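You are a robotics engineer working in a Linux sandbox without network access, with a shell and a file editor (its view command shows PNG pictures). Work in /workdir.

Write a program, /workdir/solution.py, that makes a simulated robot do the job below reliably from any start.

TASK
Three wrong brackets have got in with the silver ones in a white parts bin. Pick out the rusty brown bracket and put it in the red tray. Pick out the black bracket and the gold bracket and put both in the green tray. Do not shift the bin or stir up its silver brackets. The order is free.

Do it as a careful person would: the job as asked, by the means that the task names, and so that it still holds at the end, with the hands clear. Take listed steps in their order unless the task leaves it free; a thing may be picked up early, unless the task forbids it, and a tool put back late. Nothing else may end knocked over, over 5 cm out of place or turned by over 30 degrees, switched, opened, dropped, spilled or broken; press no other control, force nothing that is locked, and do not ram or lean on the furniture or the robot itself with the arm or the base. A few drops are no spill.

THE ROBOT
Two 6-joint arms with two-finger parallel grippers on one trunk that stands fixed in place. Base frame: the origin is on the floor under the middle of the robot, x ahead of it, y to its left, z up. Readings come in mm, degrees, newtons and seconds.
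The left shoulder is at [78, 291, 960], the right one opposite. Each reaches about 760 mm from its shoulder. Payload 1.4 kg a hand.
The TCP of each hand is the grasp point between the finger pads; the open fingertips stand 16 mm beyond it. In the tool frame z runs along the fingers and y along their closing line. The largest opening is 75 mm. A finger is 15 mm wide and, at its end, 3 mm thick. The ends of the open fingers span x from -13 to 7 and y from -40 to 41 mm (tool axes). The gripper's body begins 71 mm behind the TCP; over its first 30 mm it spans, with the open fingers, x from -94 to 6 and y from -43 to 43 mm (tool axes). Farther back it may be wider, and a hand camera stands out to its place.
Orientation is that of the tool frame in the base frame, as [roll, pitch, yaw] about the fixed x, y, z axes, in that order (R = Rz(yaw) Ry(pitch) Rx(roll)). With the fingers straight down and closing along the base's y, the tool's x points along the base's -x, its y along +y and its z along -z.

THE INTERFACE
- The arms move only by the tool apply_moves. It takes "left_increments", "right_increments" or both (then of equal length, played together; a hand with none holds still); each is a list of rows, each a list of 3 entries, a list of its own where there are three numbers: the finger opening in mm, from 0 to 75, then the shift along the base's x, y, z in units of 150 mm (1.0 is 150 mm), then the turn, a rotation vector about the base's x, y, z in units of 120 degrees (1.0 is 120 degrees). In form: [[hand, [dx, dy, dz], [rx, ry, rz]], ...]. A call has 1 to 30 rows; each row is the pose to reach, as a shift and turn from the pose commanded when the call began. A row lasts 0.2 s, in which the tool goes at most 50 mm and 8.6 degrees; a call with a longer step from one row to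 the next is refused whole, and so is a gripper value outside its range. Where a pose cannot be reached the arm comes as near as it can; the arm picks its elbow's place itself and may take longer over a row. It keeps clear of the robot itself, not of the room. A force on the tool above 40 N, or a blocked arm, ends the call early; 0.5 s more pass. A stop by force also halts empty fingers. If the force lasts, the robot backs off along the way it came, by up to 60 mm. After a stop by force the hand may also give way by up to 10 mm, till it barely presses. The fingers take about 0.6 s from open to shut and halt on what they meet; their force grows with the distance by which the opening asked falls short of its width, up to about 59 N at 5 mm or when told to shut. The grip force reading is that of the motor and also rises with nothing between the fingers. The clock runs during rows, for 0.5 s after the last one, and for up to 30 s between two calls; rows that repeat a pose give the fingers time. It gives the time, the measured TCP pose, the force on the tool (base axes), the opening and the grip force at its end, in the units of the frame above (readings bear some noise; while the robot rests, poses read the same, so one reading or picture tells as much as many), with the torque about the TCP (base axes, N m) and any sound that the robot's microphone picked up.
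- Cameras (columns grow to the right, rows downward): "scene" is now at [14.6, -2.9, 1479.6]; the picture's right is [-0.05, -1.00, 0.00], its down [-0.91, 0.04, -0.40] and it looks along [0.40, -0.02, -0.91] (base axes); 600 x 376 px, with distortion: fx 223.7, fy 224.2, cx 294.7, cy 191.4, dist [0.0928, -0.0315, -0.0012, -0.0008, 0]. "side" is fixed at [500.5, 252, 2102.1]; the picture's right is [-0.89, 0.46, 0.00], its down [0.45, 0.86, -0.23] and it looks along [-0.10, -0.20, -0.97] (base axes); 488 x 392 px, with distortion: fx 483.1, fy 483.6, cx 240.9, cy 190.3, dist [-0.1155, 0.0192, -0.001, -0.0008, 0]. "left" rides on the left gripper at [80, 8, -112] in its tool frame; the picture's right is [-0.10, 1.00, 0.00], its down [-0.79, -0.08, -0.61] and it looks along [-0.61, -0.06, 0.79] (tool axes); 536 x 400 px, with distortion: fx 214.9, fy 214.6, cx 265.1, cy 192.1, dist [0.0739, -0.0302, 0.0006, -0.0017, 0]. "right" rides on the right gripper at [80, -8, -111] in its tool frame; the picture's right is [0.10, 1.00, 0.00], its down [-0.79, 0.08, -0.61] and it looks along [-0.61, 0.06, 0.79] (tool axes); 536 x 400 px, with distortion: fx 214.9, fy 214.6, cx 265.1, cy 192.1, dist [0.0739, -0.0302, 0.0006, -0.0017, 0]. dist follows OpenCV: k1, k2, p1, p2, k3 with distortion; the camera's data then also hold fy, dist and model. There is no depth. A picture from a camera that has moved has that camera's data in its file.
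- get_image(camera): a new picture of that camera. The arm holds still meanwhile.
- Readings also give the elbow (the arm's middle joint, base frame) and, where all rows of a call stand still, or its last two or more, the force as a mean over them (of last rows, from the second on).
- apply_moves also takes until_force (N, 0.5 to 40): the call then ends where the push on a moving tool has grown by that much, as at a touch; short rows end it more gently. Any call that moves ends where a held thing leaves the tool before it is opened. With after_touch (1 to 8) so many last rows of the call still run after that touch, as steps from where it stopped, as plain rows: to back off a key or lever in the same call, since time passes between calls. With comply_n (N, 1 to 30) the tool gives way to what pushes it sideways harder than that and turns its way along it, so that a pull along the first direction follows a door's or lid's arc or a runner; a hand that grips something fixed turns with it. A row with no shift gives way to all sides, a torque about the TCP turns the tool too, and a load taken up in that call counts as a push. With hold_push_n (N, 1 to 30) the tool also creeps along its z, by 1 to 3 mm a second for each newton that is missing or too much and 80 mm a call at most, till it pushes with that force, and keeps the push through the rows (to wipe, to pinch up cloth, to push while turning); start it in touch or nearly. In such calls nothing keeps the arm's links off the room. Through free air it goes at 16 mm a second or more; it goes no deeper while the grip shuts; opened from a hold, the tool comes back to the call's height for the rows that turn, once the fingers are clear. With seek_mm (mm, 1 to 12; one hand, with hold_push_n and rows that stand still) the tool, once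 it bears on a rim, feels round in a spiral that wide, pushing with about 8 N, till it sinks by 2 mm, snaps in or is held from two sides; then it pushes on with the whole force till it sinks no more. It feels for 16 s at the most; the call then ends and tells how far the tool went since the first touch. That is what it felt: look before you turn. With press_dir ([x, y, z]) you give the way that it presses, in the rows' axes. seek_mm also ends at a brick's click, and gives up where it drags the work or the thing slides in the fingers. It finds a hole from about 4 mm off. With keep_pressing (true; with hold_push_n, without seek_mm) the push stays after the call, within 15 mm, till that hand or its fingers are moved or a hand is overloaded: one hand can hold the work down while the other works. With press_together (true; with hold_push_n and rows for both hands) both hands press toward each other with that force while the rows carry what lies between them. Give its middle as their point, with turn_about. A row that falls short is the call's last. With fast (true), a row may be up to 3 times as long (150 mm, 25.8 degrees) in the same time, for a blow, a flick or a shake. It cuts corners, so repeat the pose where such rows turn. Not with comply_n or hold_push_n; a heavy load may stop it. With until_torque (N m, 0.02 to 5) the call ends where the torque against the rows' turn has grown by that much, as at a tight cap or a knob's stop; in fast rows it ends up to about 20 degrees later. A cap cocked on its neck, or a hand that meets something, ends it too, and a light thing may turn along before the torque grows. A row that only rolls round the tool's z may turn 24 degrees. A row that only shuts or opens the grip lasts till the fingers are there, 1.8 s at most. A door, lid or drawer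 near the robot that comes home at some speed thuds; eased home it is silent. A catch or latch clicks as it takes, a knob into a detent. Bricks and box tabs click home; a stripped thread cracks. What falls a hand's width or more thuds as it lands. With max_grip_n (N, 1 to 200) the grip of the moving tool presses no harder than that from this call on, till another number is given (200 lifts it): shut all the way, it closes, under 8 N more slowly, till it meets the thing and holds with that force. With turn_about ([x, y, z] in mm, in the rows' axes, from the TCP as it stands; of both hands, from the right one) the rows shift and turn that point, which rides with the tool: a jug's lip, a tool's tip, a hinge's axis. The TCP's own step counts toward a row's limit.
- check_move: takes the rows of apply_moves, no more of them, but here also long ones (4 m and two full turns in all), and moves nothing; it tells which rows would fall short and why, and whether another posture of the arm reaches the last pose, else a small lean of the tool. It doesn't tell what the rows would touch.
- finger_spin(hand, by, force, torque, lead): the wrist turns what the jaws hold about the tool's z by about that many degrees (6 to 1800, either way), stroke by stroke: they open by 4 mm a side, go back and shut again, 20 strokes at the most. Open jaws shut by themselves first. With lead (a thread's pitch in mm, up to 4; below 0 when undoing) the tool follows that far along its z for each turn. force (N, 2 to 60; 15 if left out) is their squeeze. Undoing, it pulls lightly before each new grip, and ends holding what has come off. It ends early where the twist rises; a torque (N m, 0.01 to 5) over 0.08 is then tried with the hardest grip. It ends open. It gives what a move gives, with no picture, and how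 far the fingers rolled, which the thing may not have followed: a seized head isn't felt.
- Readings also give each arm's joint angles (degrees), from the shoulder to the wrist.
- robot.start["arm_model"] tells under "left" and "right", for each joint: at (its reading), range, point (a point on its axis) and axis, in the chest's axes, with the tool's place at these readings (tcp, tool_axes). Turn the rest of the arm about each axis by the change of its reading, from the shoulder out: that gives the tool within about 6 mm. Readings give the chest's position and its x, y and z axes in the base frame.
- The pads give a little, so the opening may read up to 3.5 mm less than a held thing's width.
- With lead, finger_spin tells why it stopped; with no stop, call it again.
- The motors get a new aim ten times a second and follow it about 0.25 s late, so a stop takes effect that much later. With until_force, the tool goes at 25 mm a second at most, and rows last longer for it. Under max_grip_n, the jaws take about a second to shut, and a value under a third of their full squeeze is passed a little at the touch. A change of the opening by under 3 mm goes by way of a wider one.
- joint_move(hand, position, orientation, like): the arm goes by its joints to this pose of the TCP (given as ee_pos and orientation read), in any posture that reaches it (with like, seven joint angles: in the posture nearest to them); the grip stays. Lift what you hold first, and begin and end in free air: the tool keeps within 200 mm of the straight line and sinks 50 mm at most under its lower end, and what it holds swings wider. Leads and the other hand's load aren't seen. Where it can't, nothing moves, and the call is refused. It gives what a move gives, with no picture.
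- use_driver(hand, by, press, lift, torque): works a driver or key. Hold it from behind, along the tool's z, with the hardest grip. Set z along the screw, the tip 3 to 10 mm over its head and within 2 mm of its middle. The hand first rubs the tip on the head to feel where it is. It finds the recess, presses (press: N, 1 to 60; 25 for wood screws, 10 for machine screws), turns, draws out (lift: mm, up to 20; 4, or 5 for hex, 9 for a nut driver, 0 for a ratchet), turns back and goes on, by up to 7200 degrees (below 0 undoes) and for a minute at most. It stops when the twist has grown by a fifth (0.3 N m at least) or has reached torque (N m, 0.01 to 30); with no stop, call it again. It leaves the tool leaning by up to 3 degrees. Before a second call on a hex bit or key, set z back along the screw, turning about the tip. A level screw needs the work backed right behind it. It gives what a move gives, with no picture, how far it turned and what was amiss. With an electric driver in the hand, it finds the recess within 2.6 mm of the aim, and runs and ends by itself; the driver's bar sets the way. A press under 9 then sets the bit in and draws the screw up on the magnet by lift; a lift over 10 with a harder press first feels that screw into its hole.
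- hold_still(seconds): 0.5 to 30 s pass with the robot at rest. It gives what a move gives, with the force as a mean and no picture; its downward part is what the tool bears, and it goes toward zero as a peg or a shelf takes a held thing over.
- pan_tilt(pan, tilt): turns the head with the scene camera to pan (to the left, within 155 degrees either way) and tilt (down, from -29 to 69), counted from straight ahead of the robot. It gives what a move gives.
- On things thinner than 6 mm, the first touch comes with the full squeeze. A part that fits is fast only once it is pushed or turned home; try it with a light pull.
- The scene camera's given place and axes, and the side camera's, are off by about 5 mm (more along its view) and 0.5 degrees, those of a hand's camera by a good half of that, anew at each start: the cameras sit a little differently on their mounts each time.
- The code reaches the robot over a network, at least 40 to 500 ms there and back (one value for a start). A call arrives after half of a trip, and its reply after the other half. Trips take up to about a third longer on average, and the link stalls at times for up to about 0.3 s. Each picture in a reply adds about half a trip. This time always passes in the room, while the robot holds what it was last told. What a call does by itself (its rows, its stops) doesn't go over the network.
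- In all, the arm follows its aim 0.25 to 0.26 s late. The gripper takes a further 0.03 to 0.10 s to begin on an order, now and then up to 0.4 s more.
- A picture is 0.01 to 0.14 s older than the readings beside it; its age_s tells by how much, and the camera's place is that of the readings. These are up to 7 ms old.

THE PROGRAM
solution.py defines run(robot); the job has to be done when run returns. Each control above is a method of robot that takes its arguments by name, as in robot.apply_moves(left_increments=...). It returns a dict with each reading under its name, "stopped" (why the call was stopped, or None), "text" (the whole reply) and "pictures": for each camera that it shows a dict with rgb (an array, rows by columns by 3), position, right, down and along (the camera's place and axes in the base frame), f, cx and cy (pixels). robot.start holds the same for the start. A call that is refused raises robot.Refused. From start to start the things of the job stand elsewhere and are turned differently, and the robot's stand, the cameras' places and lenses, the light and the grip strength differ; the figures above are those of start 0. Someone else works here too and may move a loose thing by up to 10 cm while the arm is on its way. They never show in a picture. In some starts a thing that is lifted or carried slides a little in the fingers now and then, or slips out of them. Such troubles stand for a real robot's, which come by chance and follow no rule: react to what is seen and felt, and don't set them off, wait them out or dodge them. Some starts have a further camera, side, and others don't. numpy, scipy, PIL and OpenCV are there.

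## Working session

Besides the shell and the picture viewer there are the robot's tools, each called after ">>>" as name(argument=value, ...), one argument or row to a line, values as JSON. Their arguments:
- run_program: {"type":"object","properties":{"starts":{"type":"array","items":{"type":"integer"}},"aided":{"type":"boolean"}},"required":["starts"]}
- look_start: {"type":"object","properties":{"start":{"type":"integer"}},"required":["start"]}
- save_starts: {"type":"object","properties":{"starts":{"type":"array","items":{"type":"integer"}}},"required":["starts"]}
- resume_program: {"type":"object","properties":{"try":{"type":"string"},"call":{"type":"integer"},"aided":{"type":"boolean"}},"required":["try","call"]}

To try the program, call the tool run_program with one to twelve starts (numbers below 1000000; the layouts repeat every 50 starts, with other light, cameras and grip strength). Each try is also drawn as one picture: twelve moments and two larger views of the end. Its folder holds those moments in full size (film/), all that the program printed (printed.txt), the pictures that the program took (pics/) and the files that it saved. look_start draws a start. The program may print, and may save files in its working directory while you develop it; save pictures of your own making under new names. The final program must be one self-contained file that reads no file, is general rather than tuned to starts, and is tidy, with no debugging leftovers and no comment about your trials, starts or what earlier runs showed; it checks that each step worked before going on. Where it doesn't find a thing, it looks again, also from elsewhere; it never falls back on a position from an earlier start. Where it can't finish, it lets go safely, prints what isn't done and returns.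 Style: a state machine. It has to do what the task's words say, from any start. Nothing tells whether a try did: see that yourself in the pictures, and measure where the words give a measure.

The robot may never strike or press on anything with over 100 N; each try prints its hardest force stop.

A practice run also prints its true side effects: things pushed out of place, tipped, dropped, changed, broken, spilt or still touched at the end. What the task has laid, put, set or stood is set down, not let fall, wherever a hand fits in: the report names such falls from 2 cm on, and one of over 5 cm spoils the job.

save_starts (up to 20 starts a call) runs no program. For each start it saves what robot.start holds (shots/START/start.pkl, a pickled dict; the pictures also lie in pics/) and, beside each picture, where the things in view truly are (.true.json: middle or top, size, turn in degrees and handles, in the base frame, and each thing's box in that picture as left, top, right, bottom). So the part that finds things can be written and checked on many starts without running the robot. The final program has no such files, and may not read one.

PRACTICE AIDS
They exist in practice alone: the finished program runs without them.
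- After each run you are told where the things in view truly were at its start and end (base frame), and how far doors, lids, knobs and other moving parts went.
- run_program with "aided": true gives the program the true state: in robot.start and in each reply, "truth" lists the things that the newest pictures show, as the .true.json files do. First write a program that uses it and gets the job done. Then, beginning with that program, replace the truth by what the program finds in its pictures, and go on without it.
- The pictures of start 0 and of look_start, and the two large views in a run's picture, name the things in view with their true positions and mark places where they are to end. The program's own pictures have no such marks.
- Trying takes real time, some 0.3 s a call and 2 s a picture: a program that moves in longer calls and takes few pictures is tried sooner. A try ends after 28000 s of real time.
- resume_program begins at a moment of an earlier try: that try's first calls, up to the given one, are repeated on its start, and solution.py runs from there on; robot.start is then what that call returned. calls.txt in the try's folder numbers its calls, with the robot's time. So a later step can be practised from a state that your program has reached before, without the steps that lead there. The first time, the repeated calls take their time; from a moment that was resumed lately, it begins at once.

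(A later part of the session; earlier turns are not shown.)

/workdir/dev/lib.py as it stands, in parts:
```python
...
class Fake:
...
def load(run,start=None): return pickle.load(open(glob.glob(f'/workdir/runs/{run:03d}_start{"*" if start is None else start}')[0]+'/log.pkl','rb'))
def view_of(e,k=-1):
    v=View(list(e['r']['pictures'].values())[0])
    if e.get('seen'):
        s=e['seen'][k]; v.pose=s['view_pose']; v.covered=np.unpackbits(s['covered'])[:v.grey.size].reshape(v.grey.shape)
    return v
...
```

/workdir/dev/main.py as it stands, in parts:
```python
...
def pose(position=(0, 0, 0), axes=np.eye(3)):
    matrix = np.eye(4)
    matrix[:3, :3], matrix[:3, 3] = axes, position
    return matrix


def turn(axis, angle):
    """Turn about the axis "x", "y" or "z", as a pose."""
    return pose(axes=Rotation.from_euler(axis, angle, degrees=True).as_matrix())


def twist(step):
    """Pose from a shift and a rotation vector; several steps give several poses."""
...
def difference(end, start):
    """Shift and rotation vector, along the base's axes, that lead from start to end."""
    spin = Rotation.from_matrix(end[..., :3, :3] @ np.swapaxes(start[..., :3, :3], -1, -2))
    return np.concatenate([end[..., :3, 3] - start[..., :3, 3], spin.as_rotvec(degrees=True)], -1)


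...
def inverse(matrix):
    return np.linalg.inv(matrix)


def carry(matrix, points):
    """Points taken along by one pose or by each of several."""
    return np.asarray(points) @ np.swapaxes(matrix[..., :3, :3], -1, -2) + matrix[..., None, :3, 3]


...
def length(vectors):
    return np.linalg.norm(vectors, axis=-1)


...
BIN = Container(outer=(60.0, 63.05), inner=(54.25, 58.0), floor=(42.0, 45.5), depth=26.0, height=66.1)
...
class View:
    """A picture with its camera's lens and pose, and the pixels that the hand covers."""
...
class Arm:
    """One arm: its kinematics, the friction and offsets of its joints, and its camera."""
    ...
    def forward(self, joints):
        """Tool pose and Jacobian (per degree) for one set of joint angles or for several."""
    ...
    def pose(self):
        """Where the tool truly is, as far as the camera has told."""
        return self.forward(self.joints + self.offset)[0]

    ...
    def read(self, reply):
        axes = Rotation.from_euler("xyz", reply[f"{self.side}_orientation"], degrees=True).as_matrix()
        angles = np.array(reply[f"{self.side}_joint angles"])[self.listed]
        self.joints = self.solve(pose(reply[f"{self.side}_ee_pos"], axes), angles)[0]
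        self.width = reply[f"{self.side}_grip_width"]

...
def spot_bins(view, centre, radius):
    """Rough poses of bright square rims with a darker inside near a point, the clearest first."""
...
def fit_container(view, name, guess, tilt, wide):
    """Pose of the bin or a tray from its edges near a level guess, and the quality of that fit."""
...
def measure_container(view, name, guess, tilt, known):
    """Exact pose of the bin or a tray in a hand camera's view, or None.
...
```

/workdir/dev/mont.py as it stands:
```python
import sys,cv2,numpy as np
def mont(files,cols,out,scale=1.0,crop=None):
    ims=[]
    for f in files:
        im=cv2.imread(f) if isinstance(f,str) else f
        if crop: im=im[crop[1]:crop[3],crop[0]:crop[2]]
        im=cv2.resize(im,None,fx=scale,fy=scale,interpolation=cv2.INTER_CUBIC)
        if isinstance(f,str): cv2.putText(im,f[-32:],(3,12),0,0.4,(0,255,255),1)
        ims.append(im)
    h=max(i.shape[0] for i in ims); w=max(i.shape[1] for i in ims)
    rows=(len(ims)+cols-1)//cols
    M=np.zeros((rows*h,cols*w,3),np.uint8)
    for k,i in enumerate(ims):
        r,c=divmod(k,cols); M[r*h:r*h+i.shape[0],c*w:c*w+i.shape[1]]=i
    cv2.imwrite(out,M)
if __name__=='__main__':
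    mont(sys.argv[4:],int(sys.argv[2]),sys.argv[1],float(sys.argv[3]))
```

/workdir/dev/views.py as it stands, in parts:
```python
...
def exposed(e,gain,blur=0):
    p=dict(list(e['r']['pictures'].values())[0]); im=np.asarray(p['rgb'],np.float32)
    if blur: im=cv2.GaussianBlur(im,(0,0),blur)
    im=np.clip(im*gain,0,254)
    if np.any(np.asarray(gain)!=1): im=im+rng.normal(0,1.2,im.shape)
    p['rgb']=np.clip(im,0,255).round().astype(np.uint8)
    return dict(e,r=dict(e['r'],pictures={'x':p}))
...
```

```bash
cd /workdir/dev; export OMP_NUM_THREADS=1 OPENBLAS_NUM_THREADS=1; cat > evz.py <<'E'
from evx import *
gain=float(sys.argv[1]); K=float(sys.argv[2]); T=235
_i=View.__init__
def init(self,p):
    _i(self,p)
    self.rgb=self.rgb+np.clip((self.rgb-T)/(250-T),0,1)**2*K*self.blank.mean(); self.grey=self.rgb.mean(2)
View.__init__=init
r=np.random.default_rng(1)
for o in [o for o in V if o['first'] and o['e']['seen'][0]['name']=='bin'][:16]:
    s=o['e']['seen'][0]; v=view_of(exposed(o['e'],gain)); err=r.normal(0,1,6)*[12,12,5,2,2,3]
    out=[]
    for g,wide in ((s['frame'],False),(s['frame']@turn('z',90),False),(s['frame']@twist(err),False),(s['frame']@twist(err),True),(s['frame']@twist(err)@turn('z',90),True)):
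        f,q=fit_container(v,'bin',g,5.0,wide); pt=np.array([[0,0,-22.]]); d=(carry(inverse(s['frame'])@f,pt)-pt)[0]
        out.append(f'q{q:.2f} xy{np.hypot(*d[:2]):4.1f} z{d[2]:5.1f}')
    print(o['id'],f'{v.blank.mean():.2f}',' | '.join(out))
E
(python evz.py 2.4 0 > /tmp/a.txt &  python evz.py 2.4 300 > /tmp/b.txt; wait); cat /tmp/a.txt; echo; cat /tmp/b.txt; python evz.py 1 0 | head -8
```

```text
(19, 78, 17) 0.33 q0.67 xy 2.3 z -6.1 | q0.60 xy 6.6 z  9.5 | q0.71 xy 6.0 z  2.5 | q0.66 xy 2.3 z -6.2 | q0.49 xy14.0 z  2.8
(19, 86, 7) 0.43 q0.63 xy 2.0 z -1.5 | q0.48 xy 3.1 z  1.0 | q0.54 xy18.0 z-24.8 | q0.52 xy18.1 z-25.1 | q0.62 xy 5.3 z  8.2
(19, 88, 7) 0.45 q0.64 xy 2.2 z -2.3 | q0.55 xy 7.0 z -2.4 | q0.37 xy11.3 z -4.2 | q0.50 xy26.5 z -1.8 | q0.57 xy 5.2 z 10.0
(19, 90, 8) 0.49 q0.72 xy 1.1 z -0.6 | q0.73 xy 5.2 z  6.2 | q0.44 xy17.5 z-20.4 | q0.58 xy10.9 z-15.3 | q0.73 xy 5.2 z  6.2
(19, 91, 7) 0.50 q0.73 xy 1.5 z -1.6 | q0.58 xy 4.5 z  1.3 | q0.48 xy34.4 z -4.2 | q0.48 xy15.3 z-14.6 | q0.65 xy 6.3 z 13.5
(19, 92, 8) 0.39 q0.70 xy 1.0 z -0.3 | q0.74 xy 3.3 z  5.2 | q0.34 xy24.3 z 17.6 | q0.58 xy10.4 z-11.5 | q0.72 xy 4.8 z  7.3
(19, 93, 8) 0.41 q0.66 xy 0.5 z -0.4 | q0.48 xy 0.2 z  0.4 | q0.38 xy15.2 z -5.6 | q0.65 xy 0.5 z -0.4 | q0.52 xy12.3 z 15.4
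(19, 95, 7) 0.36 q0.70 xy 1.5 z -3.1 | q0.40 xy 3.7 z -4.1 | q0.43 xy 9.2 z -1.6 | q0.61 xy 4.0 z -4.2 | q0.61 xy 7.6 z 12.5
(19, 96, 8) 0.47 q0.60 xy 2.3 z -3.8 | q0.51 xy 5.0 z -0.3 | q0.27 xy23.3 z-22.9 | q0.50 xy 1.8 z -6.2 | q0.57 xy 5.2 z 10.1
(19, 97, 7) 0.51 q0.62 xy 2.3 z -1.9 | q0.48 xy 3.6 z  8.4 | q0.41 xy15.3 z 17.1 | q0.64 xy19.2 z 24.2 | q0.48 xy 3.6 z  8.5
(19, 98, 7) 0.49 q0.73 xy 1.7 z -1.1 | q0.63 xy 5.5 z  0.2 | q0.54 xy 8.1 z -9.2 | q0.55 xy 8.1 z -9.3 | q0.66 xy 6.5 z 13.3
(19, 99, 7) 0.42 q0.76 xy 1.6 z -1.9 | q0.50 xy 4.3 z  9.5 | q0.51 xy16.3 z-24.1 | q0.50 xy16.5 z-24.5 | q0.56 xy11.4 z-10.0
(23, 100, 8) 0.39 q0.67 xy 1.2 z -0.5 | q0.62 xy 5.5 z -3.0 | q0.43 xy15.0 z-13.5 | q0.63 xy 8.3 z-10.5 | q0.67 xy 5.9 z  9.2
(23, 101, 7) 0.34 q0.64 xy 2.7 z -2.5 | q0.57 xy 9.6 z -9.5 | q0.67 xy 1.2 z -2.0 | q0.64 xy 2.7 z -2.5 | q0.61 xy 5.1 z  8.7
(23, 102, 7) 0.37 q0.72 xy 0.6 z -1.2 | q0.45 xy 7.2 z  7.5 | q0.44 xy20.3 z-18.2 | q0.60 xy 2.2 z -1.8 | q0.60 xy11.3 z-10.0
(23, 103, 7) 0.38 q0.75 xy 1.2 z  0.2 | q0.57 xy 7.7 z -6.5 | q0.33 xy18.0 z-12.7 | q0.56 xy12.1 z -7.6 | q0.64 xy 3.9 z  5.0

(19, 78, 17) 0.33 q0.68 xy 2.3 z -6.2 | q0.36 xy 1.6 z -3.6 | q0.70 xy 6.4 z  2.9 | q0.68 xy 2.3 z -6.2 | q0.64 xy 6.8 z 10.4
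(19, 86, 7) 0.43 q0.59 xy 8.2 z-11.2 | q0.63 xy 6.8 z  9.1 | q0.43 xy 9.3 z-11.2 | q0.61 xy 7.8 z-11.1 | q0.56 xy 7.2 z-10.4
(19, 88, 7) 0.45 q0.49 xy 1.7 z -3.6 | q0.50 xy 5.1 z -0.6 | q0.55 xy 8.9 z -3.7 | q0.52 xy14.7 z-21.9 | q0.59 xy27.1 z 11.5
(19, 90, 8) 0.49 q0.68 xy 6.6 z -7.3 | q0.75 xy 5.6 z  7.0 | q0.53 xy15.2 z -1.3 | q0.53 xy17.0 z-23.9 | q0.75 xy 5.6 z  7.0
(19, 91, 7) 0.50 q0.73 xy 1.2 z -1.3 | q0.62 xy 3.8 z  2.2 | q0.51 xy34.6 z -4.0 | q0.47 xy13.3 z -5.9 | q0.68 xy 9.2 z 16.2
(19, 92, 8) 0.39 q0.69 xy 6.2 z -6.8 | q0.65 xy 2.7 z  4.1 | q0.36 xy23.6 z 16.3 | q0.58 xy10.9 z-12.2 | q0.51 xy15.8 z  7.4
(19, 93, 8) 0.41 q0.66 xy 0.5 z -0.5 | q0.47 xy 1.9 z  0.9 | q0.44 xy20.4 z  2.9 | q0.66 xy 0.5 z -0.5 | q0.55 xy12.1 z 15.4
(19, 95, 7) 0.36 q0.69 xy 0.9 z -2.5 | q0.42 xy 2.2 z  1.4 | q0.43 xy 8.0 z -1.4 | q0.70 xy 1.0 z -2.6 | q0.63 xy15.5 z-14.6
(19, 96, 8) 0.47 q0.44 xy 0.6 z -3.9 | q0.37 xy11.6 z 11.1 | q0.24 xy25.0 z-25.3 | q0.58 xy10.0 z-13.5 | q0.58 xy 6.0 z 11.2
(19, 97, 7) 0.51 q0.43 xy 1.7 z -5.3 | q0.50 xy 2.4 z  4.7 | q0.35 xy17.1 z 20.9 | q0.47 xy15.1 z-21.5 | q0.55 xy 6.9 z 16.8
(19, 98, 7) 0.49 q0.73 xy 1.6 z -1.0 | q0.55 xy 2.7 z  7.5 | q0.56 xy 5.2 z -4.9 | q0.53 xy13.8 z -4.5 | q0.57 xy 3.0 z  5.3
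(19, 99, 7) 0.42 q0.77 xy 1.3 z -1.4 | q0.54 xy 5.2 z -3.8 | q0.45 xy18.1 z-24.9 | q0.54 xy17.0 z-25.3 | q0.60 xy 8.2 z-12.4
(23, 100, 8) 0.39 q0.60 xy 9.3 z-11.6 | q0.54 xy 8.0 z -6.9 | q0.37 xy14.0 z-11.6 | q0.60 xy 9.1 z-11.3 | q0.63 xy 6.1 z  9.9
(23, 101, 7) 0.34 q0.67 xy 3.0 z -2.8 | q0.42 xy 2.4 z -3.6 | q0.66 xy 1.0 z -2.1 | q0.66 xy 3.0 z -2.8 | q0.57 xy 5.8 z 10.4
(23, 102, 7) 0.37 q0.72 xy 0.4 z -0.7 | q0.42 xy 4.7 z -3.3 | q0.47 xy20.0 z-17.9 | q0.49 xy11.6 z-19.3 | q0.61 xy11.3 z-10.1
(23, 103, 7) 0.38 q0.74 xy 1.1 z  0.2 | q0.59 xy 7.5 z -6.3 | q0.30 xy19.9 z-14.7 | q0.74 xy 1.1 z  0.2 | q0.66 xy 3.7 z  3.7
(19, 78, 17) 0.00 q0.78 xy 0.1 z -0.1 | q0.36 xy 2.6 z  1.1 | q0.37 xy 7.7 z  6.6 | q0.77 xy 0.1 z -0.1 | q0.57 xy 3.4 z  2.5
(19, 86, 7) 0.00 q0.81 xy 0.1 z -0.0 | q0.37 xy 2.0 z  1.5 | q0.64 xy 1.4 z -0.0 | q0.81 xy 0.1 z -0.0 | q0.60 xy 6.2 z  9.5
(19, 88, 7) 0.00 q0.79 xy 0.0 z  0.0 | q0.47 xy 6.4 z  7.0 | q0.47 xy 5.6 z -0.2 | q0.79 xy 0.0 z  0.0 | q0.60 xy 4.4 z 10.4
(19, 90, 8) 0.00 q0.74 xy 0.0 z  0.0 | q0.44 xy 1.8 z  1.1 | q0.41 xy 5.1 z  3.3 | q0.74 xy 0.0 z  0.0 | q0.48 xy 5.9 z -7.3
(19, 91, 7) 0.00 q0.75 xy 0.0 z -0.0 | q0.47 xy 5.8 z  5.6 | q0.28 xy35.9 z -1.7 | q0.75 xy 0.0 z  0.0 | q0.56 xy 4.5 z  8.4
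(19, 92, 8) 0.00 q0.80 xy 0.0 z  0.0 | q0.43 xy 3.0 z  2.0 | q0.26 xy22.4 z 15.1 | q0.79 xy 0.0 z  0.0 | q0.55 xy 6.3 z -8.0
(19, 93, 8) 0.00 q0.72 xy 0.0 z  0.0 | q0.45 xy 5.8 z  3.8 | q0.41 xy17.9 z -0.4 | q0.71 xy 0.0 z  0.0 | q0.68 xy 5.7 z  7.6
(19, 95, 7) 0.00 q0.79 xy 0.0 z  0.0 | q0.37 xy 4.0 z  3.7 | q0.44 xy 8.5 z  1.7 | q0.79 xy 0.0 z  0.0 | q0.61 xy 5.1 z-11.1
```

```bash
cd /workdir/dev; export OMP_NUM_THREADS=1 OPENBLAS_NUM_THREADS=1; cat > evz.py <<'E'
from evx import *
variant=sys.argv[1]; gain=float(sys.argv[2])
_o=main.bin_outline
if 'f' not in variant:
    def bo(eye):
        p,d,s=_o(eye); k=p[:,2]!=-BIN.depth; return p[k],d[k],s[k]
    main.bin_outline=bo
_i=View.__init__
def init(self,p):
    _i(self,p)
    if 'b' not in variant: self.blank[:]=False
View.__init__=init
for kind in ('near','close'):
  r=np.random.default_rng(1); res=[]
  sel=[o for o in V if o['e']['seen'][0]['name']=='bin' and not o['first'] and (('ground' in o['e'] and o['e']['ground'][3]==95)==(kind=='near'))]
  for o in sel[::max(1,len(sel)//36)]:
    s=o['e']['seen'][0]; v=view_of(exposed(o['e'],gain)); err=r.normal(0,1,6)*([7,7,3,1,1,2] if kind=='near' else [2,2,1,.5,.5,.5])
    f=measure_container(v,'bin',s['frame']@twist(err),1.0,True); pt=np.array([[0,0,-22.]])
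    res.append(np.nan if f is None else length((carry(inverse(s['frame'])@f,pt)-pt)[0]))
  res=np.array(res); print(variant,gain,kind,len(res),'none',np.isnan(res).sum(),'<2',(res<2).sum(),'2-4',((res>=2)&(res<4)).sum(),'>4',res[res>=4],flush=True)
E
( (for v in x b; do python evz.py $v 2.4; done; python evz.py b 1.7) > /tmp/a.txt & sleep 2; (for v in f bf; do python evz.py $v 2.4; done; python evz.py x 1.7) > /tmp/b.txt; wait); cat /tmp/a.txt /tmp/b.txt
```

```text
x 2.4 near 42 none 38 <2 3 2-4 1 >4 []
x 2.4 close 41 none 20 <2 21 2-4 0 >4 []
b 2.4 near 42 none 2 <2 13 2-4 17 >4 [ 7.00  5.37 11.73  4.18 12.41 17.19  5.60 30.32  4.94  7.19]
b 2.4 close 41 none 1 <2 38 2-4 1 >4 [5.35]
b 1.7 near 42 none 0 <2 40 2-4 2 >4 []
b 1.7 close 41 none 0 <2 40 2-4 1 >4 []
f 2.4 near 42 none 38 <2 4 2-4 0 >4 []
f 2.4 close 41 none 39 <2 2 2-4 0 >4 []
bf 2.4 near 42 none 6 <2 17 2-4 16 >4 [ 4.87  4.32 16.17]
bf 2.4 close 41 none 1 <2 37 2-4 2 >4 [4.57]
x 1.7 near 42 none 9 <2 32 2-4 1 >4 []
x 1.7 close 41 none 3 <2 37 2-4 1 >4 []
```

```bash
cd /workdir; cp src_ok22/b_models.py src/; cd dev; export OMP_NUM_THREADS=1 OPENBLAS_NUM_THREADS=1; python -c "import lib"; cat > evz.py <<'E'
from evx import *
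variant=sys.argv[1]
_i=View.__init__
def init(self,p):
    _i(self,p)
    if 'b' not in variant: self.blank[:]=False
View.__init__=init
for gain in map(float,sys.argv[2:]):
  r=np.random.default_rng(1); res=[]
  sel=[o for o in V if o['e']['seen'][0]['name']=='bin' and o['first']]
  for k,o in enumerate(sel):
    s=o['e']['seen'][0]; v=view_of(exposed(o['e'],gain)); err=r.normal(0,1,6)*[10,10,5,2,2,3]
    f=measure_container(v,'bin',s['frame']@twist(err)@turn('z',0 if 'k' in variant else 90*(k%2)),5.0,'k' in variant); pt=np.array([[0,0,-22.]])
    res.append((np.nan,np.nan) if f is None else (length((carry(inverse(s['frame'])@f,pt)-pt)[0]),abs(f[:3,0]@s['frame'][:3,1])>.7))
  res,flip=np.array(res,float).T; print(variant,gain,len(res),'none',np.isnan(res).sum(),'flipped',np.nansum(flip),'<2',(res<2).sum(),'2-4',((res>=2)&(res<4)).sum(),'>4',res[res>=4],flush=True)
E
( (python evz.py x 1 1.4 1.7 2; python evz.py bk 2) > /tmp/a.txt & sleep 2; (python evz.py b 1.4 1.7 2; python evz.py bk 2.4) > /tmp/b.txt; wait); cat /tmp/a.txt /tmp/b.txt
```

```text
x 1.0 26 none 0 flipped 1.0 <2 25 2-4 0 >4 [9.37]
x 1.4 26 none 0 flipped 0.0 <2 26 2-4 0 >4 []
x 1.7 26 none 5 flipped 0.0 <2 21 2-4 0 >4 []
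x 2.0 26 none 17 flipped 0.0 <2 8 2-4 0 >4 [15.98]
bk 2.0 26 none 1 flipped 0.0 <2 15 2-4 4 >4 [ 5.81 10.12  4.01  5.47  7.06 11.95]
b 1.4 26 none 0 flipped 1.0 <2 25 2-4 0 >4 [7.73]
b 1.7 26 none 0 flipped 4.0 <2 22 2-4 0 >4 [11.35 26.71 12.22 11.70]
b 2.0 26 none 0 flipped 5.0 <2 15 2-4 5 >4 [ 5.82  8.81 17.40 18.62 15.73 10.57]
bk 2.4 26 none 0 flipped 3.0 <2 6 2-4 3 >4 [ 8.93 18.89 23.64 21.35 27.78  6.27  4.80 24.03 24.39 34.00 10.92  5.32 11.25 11.77  8.30 28.12 10.73]
```

```bash
cd /workdir; cp src_ok22/c_view.py src/; cd dev; export OMP_NUM_THREADS=1 OPENBLAS_NUM_THREADS=1; python -c "import lib"; cat > evz.py <<'E'
from evx import *
gain=float(sys.argv[1]); flip=len(sys.argv)>2
for kind in ('near','close'):
  r=np.random.default_rng(1); res=[]
  sel=[o for o in V if o['e']['seen'][0]['name']=='bin' and not o['first'] and (('ground' in o['e'] and o['e']['ground'][3]==95)==(kind=='near'))]
  for o in sel[::max(1,len(sel)//36)]:
    s=o['e']['seen'][0]; v=view_of(exposed(o['e'],gain)); err=r.normal(0,1,6)*([4,4,3,1,1,1] if kind=='near' else [2,2,1,.5,.5,.5])
    if not flip: v.covered|=cv2.erode(v.grey,np.ones((5,5)))>243
    f=measure_container(v,'bin',s['frame']@twist(err)@turn('z',90*flip),1.0,True); pt=np.array([[0,0,-22.]])
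    res.append((np.nan,np.nan) if f is None else (length((carry(inverse(s['frame'])@f,pt)-pt)[0]),abs(f[:3,0]@s['frame'][:3,1])>.7))
  res,fl=np.array(res,float).T; print(gain,kind,len(res),'none',np.isnan(res).sum(),'flipped',np.nansum(fl),'<2',(res<2).sum(),'2-4',((res>=2)&(res<4)).sum(),'>4',res[res>=4],flush=True)
E
( (python evz.py 1.7; python evz.py 2.4) > /tmp/a.txt & sleep 2; (python evz.py 1 flip) > /tmp/b.txt; wait); cat /tmp/a.txt /tmp/b.txt
python - <<'E'
from evx import *
r=np.random.default_rng(1)
sel=[o for o in V if o['e']['seen'][0]['name']=='bin' and o['first']]
for k,o in enumerate(sel):
    s=o['e']['seen'][0]; v=view_of(o['e']); err=r.normal(0,1,6)*[10,10,5,2,2,3]
    g=s['frame']@twist(err)@turn('z',90*(k%2))
    f=measure_container(v,'bin',g,5.0,False)
    if abs(f[:3,0]@s['frame'][:3,1])>.7:
        print(o['id'],err)
        for st,w in [(g,False),(g,True),(g@turn('z',90),True)]+[(x@turn('z',a),True) for x in spot_bins(v,g[:3,3],130) for a in (0,90)]:
            f,q=fit_container(v,'bin',st,5.0,w); print(round(q,2),difference(f,s['frame']))
E
```

```text
1.7 near 42 none 0 flipped 0.0 <2 40 2-4 2 >4 []
1.7 close 41 none 0 flipped 0.0 <2 40 2-4 1 >4 []
2.4 near 42 none 1 flipped 0.0 <2 13 2-4 20 >4 [12.31 17.98  6.23 17.60  6.88 14.54  4.12 17.57]
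2.4 close 41 none 0 flipped 0.0 <2 38 2-4 1 >4 [ 5.33 21.65]
1.0 near 42 none 0 flipped 3.0 <2 39 2-4 0 >4 [4.25 4.43 4.52]
1.0 close 41 none 10 flipped 4.0 <2 27 2-4 0 >4 [5.52 4.47 4.04 4.42]
(19, 97, 7) [  8.79 -10.72   4.57  -0.04  -2.50  -0.94]
0.36 [ 7.75 -9.66 -1.17 -0.39 -2.17 90.17]
0.75 [ 0.69 -4.54  8.48  1.10 -1.58 90.32]
0.81 [   0.01    0.00   -0.02    0.01    0.06 -179.99]
0.82 [ 0.01  0.00 -0.02  0.02 -0.00  0.00]
0.75 [ 0.69 -4.54  8.48  1.10 -1.57 90.31]
```

```bash
cd /workdir; cut -c1-230 runs/028_start210/trace.txt | sed -n 1,75p
```

```text
[1 t=0.0] survey None None w=None
      1 move left to [ 278.0  328.2 1020.0] err [-1.1  0.6  0.9  0.7 -0.4  0.3] trail [-0.35, -0.69, 0.62, 0.06, -0.2, -0.12]
      2 move right to [ 269.3 -367.1 1020.0] err [-0.9  1.8  0.7  0.0 -0.9 -0.1] trail [-0.28, -0.34, 0.28, 0.34, -0.1, 0.12]
[5 t=8.9] choose None None w=None
      5 move left to [ 272.9  354.8 1020.0] err [ 1.6 -0.3 -1.5  0.0 -0.4  0.0] trail [-0.33, 0.35, -0.41, -0.21, -0.3, 0.05]
[6 t=12.1] scout rusty right w=75.3
      7 move right to [502.0 -14.8 965.1] err [ 1.7  1.1 -0.2 -0.2 -0.4 -0.3] trail [0.03, 0.47, -0.08, -0.23, -0.14, 0.08]
    8 bin NOT MEASURED
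      9 move right to [494.5 -34.4 998.3] err [ 0.5 -1.0 -1.8 -0.1 -0.0 -0.2] trail [0.2, -0.64, 0.06, -0.03, 0.05, 0.17]
    10 bin NOT MEASURED
      12 move right to [487.8 -20.3 974.3] err [-0.3 -0.6 -2.5  0.0  0.2  0.1] trail [-0.13, -0.35, -0.81, 0.43, -0.1, 0.36]
    13 bin NOT MEASURED
      14 move right to [ 440.6  -55.8 1005.8] err [ 0.6  0.4 -2.1 -0.1  0.2 -0.1] trail [0.14, -0.84, 0.17, -0.02, 0.09, 0.12]
    15 bin NOT MEASURED
[16 t=53.9] choose rusty right w=22.8
[16 t=53.9] survey rusty right w=22.8
      16 move right to [ 276.1 -340.1 1020.0] err [-0.2 -1.0  0.8 -0.2 -0.8  0.1] trail [-0.04, -0.49, 0.23, 0.32, -0.01, 0.39]
[19 t=64.1] choose rusty None w=None
      19 move right to [ 278.6 -277.4 1020.0] err [ 0.2  1.3 -2.2  0.3 -0.1  0.1] trail [0.04, 0.21, 0.05, 0.02, 0.09, 0.31]
[20 t=67.1] scout rusty left w=75.0
      21 move left to [481.4 260.8 978.1] err [ 0.4  1.6  0.4  0.2 -0.0 -0.1] trail [0.32, 0.51, -0.19, 0.09, 0.03, 0.36]
    22 bin NOT MEASURED
      23 move left to [482.5 260.3 978.3] err [-0.6 -0.2 -1.4  0.1  0.1  0.0] trail [0.17, -0.68, 0.12, -0.05, 0.07, 0.15]
    24 bin NOT MEASURED
      26 move left to [ 428.9  257.3 1013.6] err [-0.6 -0.5 -0.4 -0.2 -0.2 -0.2] trail [-0.28, -0.34, -0.28, 0.28, -0.15, 0.33]
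    27 bin NOT MEASURED
      28 move left to [ 392.8  270.6 1013.2] err [-0.3 -0.7  1.0  0.1  0.1 -0.1] trail [0.03, -0.65, 0.49, -0.43, -0.01, 0.17]
    29 bin NOT MEASURED
[30 t=105.0] choose rusty left w=22.5
[30 t=105.0] survey rusty left w=22.5
      30 move left to [ 241.4  424.1 1020.0] err [-0.9  1.4  1.0  0.4 -0.6  0.2] trail [0.11, -0.56, 0.53, 0.02, -0.01, 0.41]
[33 t=116.2] choose rusty None w=None
      33 move left to [ -14.2  506.9 1020.0] err [ 1.1 -2.3  0.6  0.8  0.4  0.2] trail [-0.24, 0.23, -0.17, -0.16, -0.11, -0.02]
[34 t=123.0] scout rusty right w=22.8
  !! 34 apply_moves None [('right hand out of reach, approached as far as the arm can', 'row 25 (row 25: the arm would meet the other arm; short by 10.0 mm and 1.0 degrees)')] 
[35 t=129.1] back_off rusty right w=22.8
[35 t=129.1] choose rusty right w=22.8
[35 t=129.1] scout rusty right w=22.8
  !! 35 apply_moves None [('right hand out of reach, approached as far as the arm can', 'row 1 (row 1: the arm would meet the other arm; short by 16.0 mm and 2.0 degrees)')] 
[36 t=130.5] back_off rusty right w=22.8
[36 t=130.5] choose rusty right w=22.8
[36 t=130.5] scout rusty right w=22.8
  !! 36 apply_moves None [('right hand out of reach, approached as far as the arm can', 'row 1 (row 1: the arm would meet the other arm; short by 16.0 mm and 2.0 degrees)')] 
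[37 t=131.7] back_off rusty right w=22.8
[37 t=131.7] choose rusty right w=22.8
[37 t=131.7] scout rusty right w=22.8
  !! 37 apply_moves None [('right hand out of reach, approached as far as the arm can', 'row 1 (row 1: the arm would meet the other arm; short by 15.0 mm and 2.0 degrees)')] 
[38 t=132.9] back_off rusty right w=22.8
[38 t=132.9] choose rusty right w=22.8
[38 t=132.9] scout rusty right w=22.8
  !! 38 apply_moves None [('right hand out of reach, approached as far as the arm can', 'row 1 (row 1: the arm would meet the other arm; short by 16.0 mm and 2.0 degrees)')] 
[39 t=134.2] back_off rusty right w=22.8
[39 t=134.2] choose rusty right w=22.8
[39 t=134.2] scout rusty right w=22.8
  !! 39 apply_moves None [('right hand out of reach, approached as far as the arm can', 'row 1 (row 1: the arm would meet the other arm; short by 15.0 mm and 2.0 degrees)')] 
[40 t=135.5] back_off rusty right w=22.8
[40 t=135.5] choose rusty right w=22.8
      40 move right to [ 242.0 -177.0 1020.0] err [-2.0  0.4 -2.3  0.3 -0.5  0.2] trail [-0.47, -0.2, -0.74, 0.83, -0.0, 0.17]
[41 t=140.7] scout gold left w=22.5
[41 t=140.7] choose gold left w=22.5
[41 t=140.7] scout gold right w=22.8
  !! 41 apply_moves None [('right hand out of reach, approached as far as the arm can', 'row 20 (row 20: the arm would meet the other arm; short by 12.0 mm and 1.0 degrees)')] 
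[42 t=145.8] back_off gold right w=22.8
[42 t=145.8] choose gold right w=22.8
[42 t=145.8] scout gold right w=22.8
  !! 42 apply_moves None [('right hand out of reach, approached as far as the arm can', 'row 1 (row 1: the arm would meet the other arm; short by 16.0 mm and 1.0 degrees)')] 
[43 t=147.1] give_up gold right w=22.8
[43 t=147.1] finish gold right w=22.8
      43 move right to [ 242.0 -177.0 1020.0] err [-0.5  0.5 -1.7  0.3 -0.5  0.2] trail [-0.44, -0.35, -0.42, 0.9, 0.0, 0.29]
```

```bash
cd /workdir; grep -n -B6 -A14 "^      5[6-9] move\|^      60 move" runs/028_start215/trace.txt | cut -c1-230 | head -60; cd dev; python - <<'E'
from lib import *
L=load(28,215)
for i in range(54,64):
    e=L[i]; r=e['r']
    print(i,e['call'],r.get('left_ee_pos'),r.get('left_orientation'),r.get('left_joint angles'),r.get('left_contact_force'),r.get('clock'), len(e['kw'].get('left_increments',[])))
    if i in (57,58,59):
        for row in e['kw'].get('left_increments',[]): print('      ',row[0],np.array(row[1])*150,np.array(row[2])*120)
print(L[58]['r']['text'])
E
```

```text
78-    steer green 34.0 True [ 2.3 -2.5 -2.2  0.2  0.5  0.1]
79-[53 t=108.6] set_down gold left w=13.3
80-      53 move left to [562.6 289.2 815.2] err [-0.8 -0.5 -0.6  0.2  0.3 -0.1] trail [-0.19, 0.39, 0.25, -0.48, -0.28, 0.36]
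81-      54 move left to [562.6 289.2 806.2] err [ 0.3 -0.2  2.1 -0.0 -0.2  0.1] trail [-0.08, 0.76, 0.13, -0.26, -0.09, 0.22]
82-    55 green q=0.94 moved [-2.6  0.9  0.2] offset [-0.0  0.2  0.1  2.7 -0.1 -0.3] tool [560.7 289.5 807.9]
83-[57 t=114.8] locate gold left w=23.5
84:      57 move left to [560.3 289.6 887.6] err [-0.0  0.2  2.7 -0.2 -0.1  0.1] trail [-0.01, -0.41, -0.15, 0.04, 0.01, 0.19]
85:      58 move left to [558.1 266.4 887.6] err [ -4.8   0.7 -10.3   0.0   1.8   0.1] trail [0.12, -0.27, -1.15, 0.05, 0.3, 0.26]
86-    59 green q=0.90 moved [16.1 -5.0 -0.2] offset [ 0.0  1.2  0.6  1.7 -0.6 -0.2] tool [554.1 265.5 866.4]
87-      gold in green: [(317, 0.4, [20.0, -1.0, -19.5], 100, 1.0), (323, 0.41, [20.0, -1.0, -19.5], 100, 1.0)]
88-[60 t=120.5] choose gold left w=23.5
89:      60 move left to [554.1 265.5 887.0] err [32.5 -2.0 -3.1 -0.4 -7.9  0.1] trail [0.1, 0.93, -2.95, 9.33, 0.17, 0.17]
90-[61 t=123.7] scout black left w=23.5
91-[61 t=123.7] locate black left w=23.5
92-      61 move left to [460.7  85.4 948.8] err [ 16.7  -0.4 -35.7  -0.5  -1.5  -0.1] trail [0.88, -3.19, -4.17, 8.34, 0.05, 1.15]
93-    62 bin q=0.26 moved [-9.4 -4.2 -0.1] offset [ 0.0  1.3  0.7  1.8 -0.4 -0.3] tool [477.0  86.0 912.0]
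94-      black in bin: [(535, 0.53, [-28.0, 5.8, -21.5], 0, 1.0), (570, 0.57, [-29.5, 5.8, -21.5], 0, 1.0)]
95-[63 t=128.5] approach black left w=23.5
96-      63 move left to [443.6  71.7 873.3] err [ 12.6  -0.3 -36.6  -0.3  -1.0  -0.4] trail [0.97, -3.5, -2.34, 7.51, 0.34, 1.38]
97-[64 t=135.5] confirm black left w=23.5
98-    64 bin NOT MEASURED
99-[65 t=135.5] choose black left w=23.5
100-      65 move left to [456.2  71.4 887.6] err [ 12.0  -5.8 -34.0  -0.5  -1.8  -0.8] trail [0.96, -4.41, -3.83, 8.32, 0.15, 1.2]
101-[66 t=139.2] scout black left w=23.5
102-      66 move left to [468.2  65.6 887.8] err [ 12.1  -6.2 -30.2  -0.7  -2.0  -1.1] trail [0.97, -3.98, -3.85, 8.39, 0.14, 1.39]
103-[67 t=141.2] locate black left w=23.5
54 apply_moves [573.2, 289.4, 811.9] [179.1, 22.5, 163.4] [0.8, 50.2, 0.0, 71.5, 36.3, 84.9, -14.7] [0.6, -0.5, 1.8] 112.7 4
55 get_image None None None None None 0
56 apply_moves [572.8, 289.5, 810.9] [179.0, 22.5, 163.4] [0.8, 50.2, 0.0, 71.8, 36.1, 84.9, -14.7] [-0.2, 0.1, 0.9] 114.8 4
57 apply_moves [572.4, 289.7, 894.3] [179.2, 22.7, 163.6] [0.7, 45.8, 0.0, 60.4, 51.7, 84.8, -14.5] [7.8, 0.2, 0.5] 118.3 10
       23.0 [ 3.38 -0.04 16.00] [-0.02 -1.33 -0.00]
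       23.0 [ 3.21 -0.04 24.76] [-0.02 -1.33 -0.00]
       23.0 [ 2.95 -0.04 37.86] [-0.02 -1.33 -0.00]
       23.0 [ 2.64 -0.03 53.31] [-0.02 -1.33 -0.00]
       23.0 [ 2.32 -0.03 68.76] [-0.02 -1.33 -0.00]
       23.0 [ 2.05 -0.02 81.85] [-0.02 -1.33 -0.00]
       23.0 [ 1.87 -0.02 90.59] [-0.02 -1.33  0.00]
       23.0 [ 2.07  0.86 93.68] [ 0.43 -1.44 -1.11]
       23.0 [ 1.78 -0.09 93.66] [-0.05 -1.32  0.09]
       23.0 [ 1.78 -0.09 93.66] [-0.05 -1.32  0.09]
58 apply_moves [565.7, 266.3, 879.0] [-179.9, 11.2, 176.9] [3.7, 62.6, 0.0, 31.6, 74.6, 90.0, 0.6] [-4.1, -0.5, -2.1] 120.5 7
       23.0 [-1.46 -3.48 -8.17] [0.10 2.49 1.97]
       23.0 [ -2.14 -12.01  -9.83] [0.24 6.02 6.54]
       23.0 [ -3.04 -20.51 -11.48] [ 0.75  9.32 11.13]
       23.0 [ -3.49 -24.03 -12.17] [ 1.07 10.62 13.03]
       23.0 [ -3.43 -23.03 -12.17] [ 1.46 10.56 11.79]
       23.0 [ -3.49 -24.03 -12.17] [ 1.07 10.62 13.03]
       23.0 [ -3.49 -24.03 -12.17] [ 1.07 10.62 13.03]
59 get_image None None None None None 0
60 apply_moves [597.5, 264.3, 898.5] [-179.9, 19.1, 177.0] [3.8, 64.5, 0.0, 24.0, 72.4, 90.1, 0.7] [-26.3, 1.5, -10.1] 123.7 4
61 apply_moves [488.0, 81.9, 927.5] [-167.7, 22.1, -175.9] [24.5, 32.6, 0.0, 75.9, 46.3, 89.4, 26.3] [7.7, -3.3, 2.2] 128.5 15
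62 get_image None None None None None 0
63 apply_moves [468.8, 64.8, 851.5] [-177.7, 24.4, -179.1] [31.1, 36.6, 0.0, 86.2, 35.0, 100.6, 29.4] [-2.1, 1.0, 0.3] 135.5 6
clock: 120.5
left_ee_pos: [565.7, 266.3, 879.0]
left_orientation: [-179.9, 11.2, 176.9]
left_contact_force: [-4.1, -0.5, -2.1]
left_torque: [-0.07, 0.01, -0.03]
left_grip_width: 23.5
left_grip_force: 0.1
left_joint angles: [3.7, 62.6, 0.0, 31.6, 74.6, 90.0, 0.6]
left_elbow: [313.2, 283.1, 1081.0]
right_ee_pos: [276.2, -307.4, 1020.6]
right_orientation: [-179.6, 0.4, 178.2]
right_contact_force: [-0.1, 0.0, -0.2]
right_torque: [0.0, 0.0, 0.04]
right_grip_width: 75.2
right_grip_force: 0.1
right_joint angles: [-1.7, -2.3, 0.0, 97.5, 84.4, 90.4, 0.1]
right_elbow: [67.9, -301.6, 1221.9]
left joints allow a turn about the tool's z of: [120.0, -120.0]
chest position: [0.1, 0.0, 960.0]
chest axes: [[1.0, 0.0, 0.0], [0.0, 1.0, 0.0], [0.0, 0.0, 1.0]]
head pan, tilt: [15.4, 57.0]
```

```bash
cd /workdir/dev; python - <<'E'
from lib import *
L=load(28,215)
for i in (60,61):
    e=L[i]
    for row in e['kw'].get('left_increments',[]): print('      ',row[0],np.array(row[1])*150,np.array(row[2])*120)
    print(e['r']['text'][:420])
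print(L[59]['r']['text'][:900]); print({k:v for k,v in L[59]['r']['pictures']['left'].items() if k!='rgb'})
E
cat ../runs/029*/printed.txt | cut -c1-250 | head -60
```

```text
       23.0 [-3.34  0.23  3.78] [0.07 0.97 0.00]
       23.0 [-3.86  1.27 14.01] [ 0.33  0.77 -1.27]
       23.0 [-3.93  0.27 14.00] [ 0.05  0.78 -0.00]
       23.0 [-3.93  0.27 14.00] [ 0.05  0.78 -0.00]
clock: 123.7
left_ee_pos: [597.5, 264.3, 898.5]
left_orientation: [-179.9, 19.1, 177.0]
left_contact_force: [-26.3, 1.5, -10.1]
left_torque: [-0.1, -1.12, -0.03]
left_grip_width: 23.5
left_grip_force: 0.0
left_joint angles: [3.8, 64.5, 0.0, 24.0, 72.4, 90.1, 0.7]
left_elbow: [320.4, 284.0, 1073.9]
right_ee_pos: [276.2, -307.5, 1020.6]
right_orientation: [-179.6, 0.4, 178.2]
right_contact_force: [0.7, 0.0, 0.7]
right_
       23.0 [15.60 -3.20  1.39] [-0.36 -3.99  0.08]
       23.0 [30.76 -6.48  3.84] [-0.75 -7.98  0.16]
       23.0 [ 25.16 -20.19   7.60] [-1.59 -8.17  0.31]
       23.0 [ 15.77 -40.01  13.52] [-2.52 -8.48  0.66]
       23.0 [  2.60 -64.51  21.11] [-3.76 -8.81  1.12]
       23.0 [-13.82 -91.04  29.77] [-5.22 -9.11  1.62]
       23.0 [ -32.38 -117.03   38.80] [-6.79 -9.33  2.15]
       23.0 [ -51.43 -140.30   47.47] [-8.33 -9.43  2.64]
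       23.0 [ -69.04 -159.32   55.08] [-9.71 -9.44  3.07]
       23.0 [ -83.27 -173.20   61.00] [-10.80  -9.39   3.40]
       23.0 [ -92.52 -181.59   64.76] [-11.50  -9.34   3.61]
       23.0 [ -95.72 -184.38   66.05] [-11.74  -9.32   3.68]
       23.0 [ -95.71 -183.40   65.85] [-11.36  -9.45   2.44]
       23.0 [ -95.72 -184.38   66.05] [-11.74  -9.32   3.68]
       23.0 [ -95.72 -184.38   66.05] [-11.74  -9.32   3.68]
clock: 128.5
left_ee_pos: [488.0, 81.9, 927.5]
left_orientation: [-167.7, 22.1, -175.9]
left_contact_force: [7.7, -3.3, 2.2]
left_torque: [0.04, 0.06, -0.05]
left_grip_width: 23.5
left_grip_force: 0.1
left_joint angles: [24.5, 32.6, 0.0, 75.9, 46.3, 89.4, 26.3]
left_elbow: [207.7, 235.9, 1185.5]
right_ee_pos: [276.2, -307.4, 1020.6]
right_orientation: [-179.6, 0.4, 178.2]
right_contact_force: [-0.5, 0.2, -0.3]
right_
taken
{'position': array([465.30, 279.90, 972.50]), 'right': array([0.15, 0.99, 0.02]), 'down': array([ 0.65, -0.11,  0.75]), 'along': array([ 0.74, -0.10, -0.66]), 'f': 214.9, 'cx': 265.1, 'cy': 192.1, 'fy': 214.6, 'dist': array([ 0.07, -0.03,  0.00, -0.00,  0.00]), 'model': 'radial', 'age_s': 0.032}
every row is in reach
move 121.1 [3.8, 64.0, 0.0, 25.5, 72.5, 90.2, 0.6] [592.9, 265.0, 895.9] [-180.0, 18.0, 176.9] [-35.4, 2.6, -12.2] None []
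hold 122.9 [3.7, 66.9, 0.0, 25.6, 72.2, 90.2, 0.6] [590.0, 265.5, 869.7] [179.9, 15.3, 176.9] [8.4, 0.0, -1.0] None []
hold 124.2 [3.7, 66.9, 0.0, 25.6, 72.3, 90.2, 0.6] [590.0, 265.5, 869.9] [179.9, 15.3, 176.9] [8.9, -0.4, -1.5] None []
hold 125.4 [3.7, 66.8, 0.0, 25.6, 72.3, 90.2, 0.6] [590.0, 265.5, 870.0] [179.9, 15.3, 176.9] [8.7, -0.1, 0.0] None []
every row is in reach
zero 126.9 [3.7, 66.8, 0.0, 25.6, 72.3, 90.2, 0.6] [590.0, 265.4, 870.2] [179.9, 15.3, 176.9] [9.0, -0.7, -1.9] None []
back 128.8 [4.3, 35.0, 0.0, 68.5, 62.7, 90.3, 1.0] [497.0, 267.1, 933.6] [180.0, 13.8, 176.7] [10.9, -0.4, 2.1] None []
```

```bash
cd /workdir/dev; export OMP_NUM_THREADS=1 OPENBLAS_NUM_THREADS=1; cat > drift.py <<'E'
from lib import *
rows=[]
for run in (13,15,19,22,23,25,28):
  for d in sorted(glob.glob(f'/workdir/runs/{run:03d}_start*')):
    st=int(d.split('start')[1]); L=pickle.load(open(d+'/log.pkl','rb'))
    R=Fake(L[0]['r']); arms={s:Arm(R,s) for s in ('left','right')}
    for i,e in enumerate(L[1:],1):
        r=e['r']
        if r.get('left_ee_pos') is not None:
            for a in arms.values(): a.read(r)
        if e['call']=='get_image' and e['kw']['camera'] in arms:
            a=arms[e['kw']['camera']]; v=View(r['pictures'][a.side])
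            dd=difference(v.pose@inverse(a.stated_mount),a.forward(a.joints)[0])
            rows.append((run,st,i,a.joints[2],*dd))
rows=np.array(rows); n=length(rows[:,4:7]); print(len(rows),np.percentile(n,[50,90,99,100]))
for r in rows[np.argsort(-n)[:15]]: print(r)
E
python drift.py
```

```text
1779 [0.46 0.80 1.19 1.91]
[15.00 84.00 84.00 34.24  1.08 -0.80  1.36 -0.25 -0.23 -0.04]
[ 28.00 210.00  10.00  70.10  -1.16  -0.99  -0.91  -0.09   0.20   0.03]
[13.00 13.00 74.00 57.01  1.33  0.76  0.50 -0.06 -0.15  0.13]
[22.00 49.00 49.00 54.76 -0.88 -0.69 -1.12 -0.12  0.18 -0.01]
[15.00 81.00 62.00 49.52  0.51  1.28 -0.61  0.06 -0.10  0.05]
[15.00 81.00 83.00 51.18  0.80  0.98 -0.69  0.05 -0.09 -0.03]
[15.00 77.00 11.00 65.18 -1.01 -0.90 -0.43 -0.05  0.00  0.04]
[ 19.00  78.00  55.00 131.54  -1.17   0.19   0.76   0.22   0.05  -0.08]
[ 28.00 233.00   8.00  52.97  -1.12  -0.86   0.00  -0.08   0.08  -0.03]
[ 23.00 104.00  10.00  45.04   0.18   0.64  -1.21   0.02   0.08   0.06]
[ 28.00 210.00  24.00  70.40   0.61  -0.21   1.21  -0.16  -0.10  -0.06]
[15.00 77.00 49.00 75.43 -0.82  0.29 -1.03 -0.00  0.03 -0.07]
[ 15.00  83.00  13.00 101.40  -1.18  -0.31  -0.58   0.15  -0.04  -0.07]
[ 19.00  78.00  78.00 139.47  -1.09   0.70   0.31   0.18   0.04  -0.02]
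[ 23.00 101.00   7.00  37.84   0.35  -1.19  -0.28   0.12   0.08  -0.01]
```

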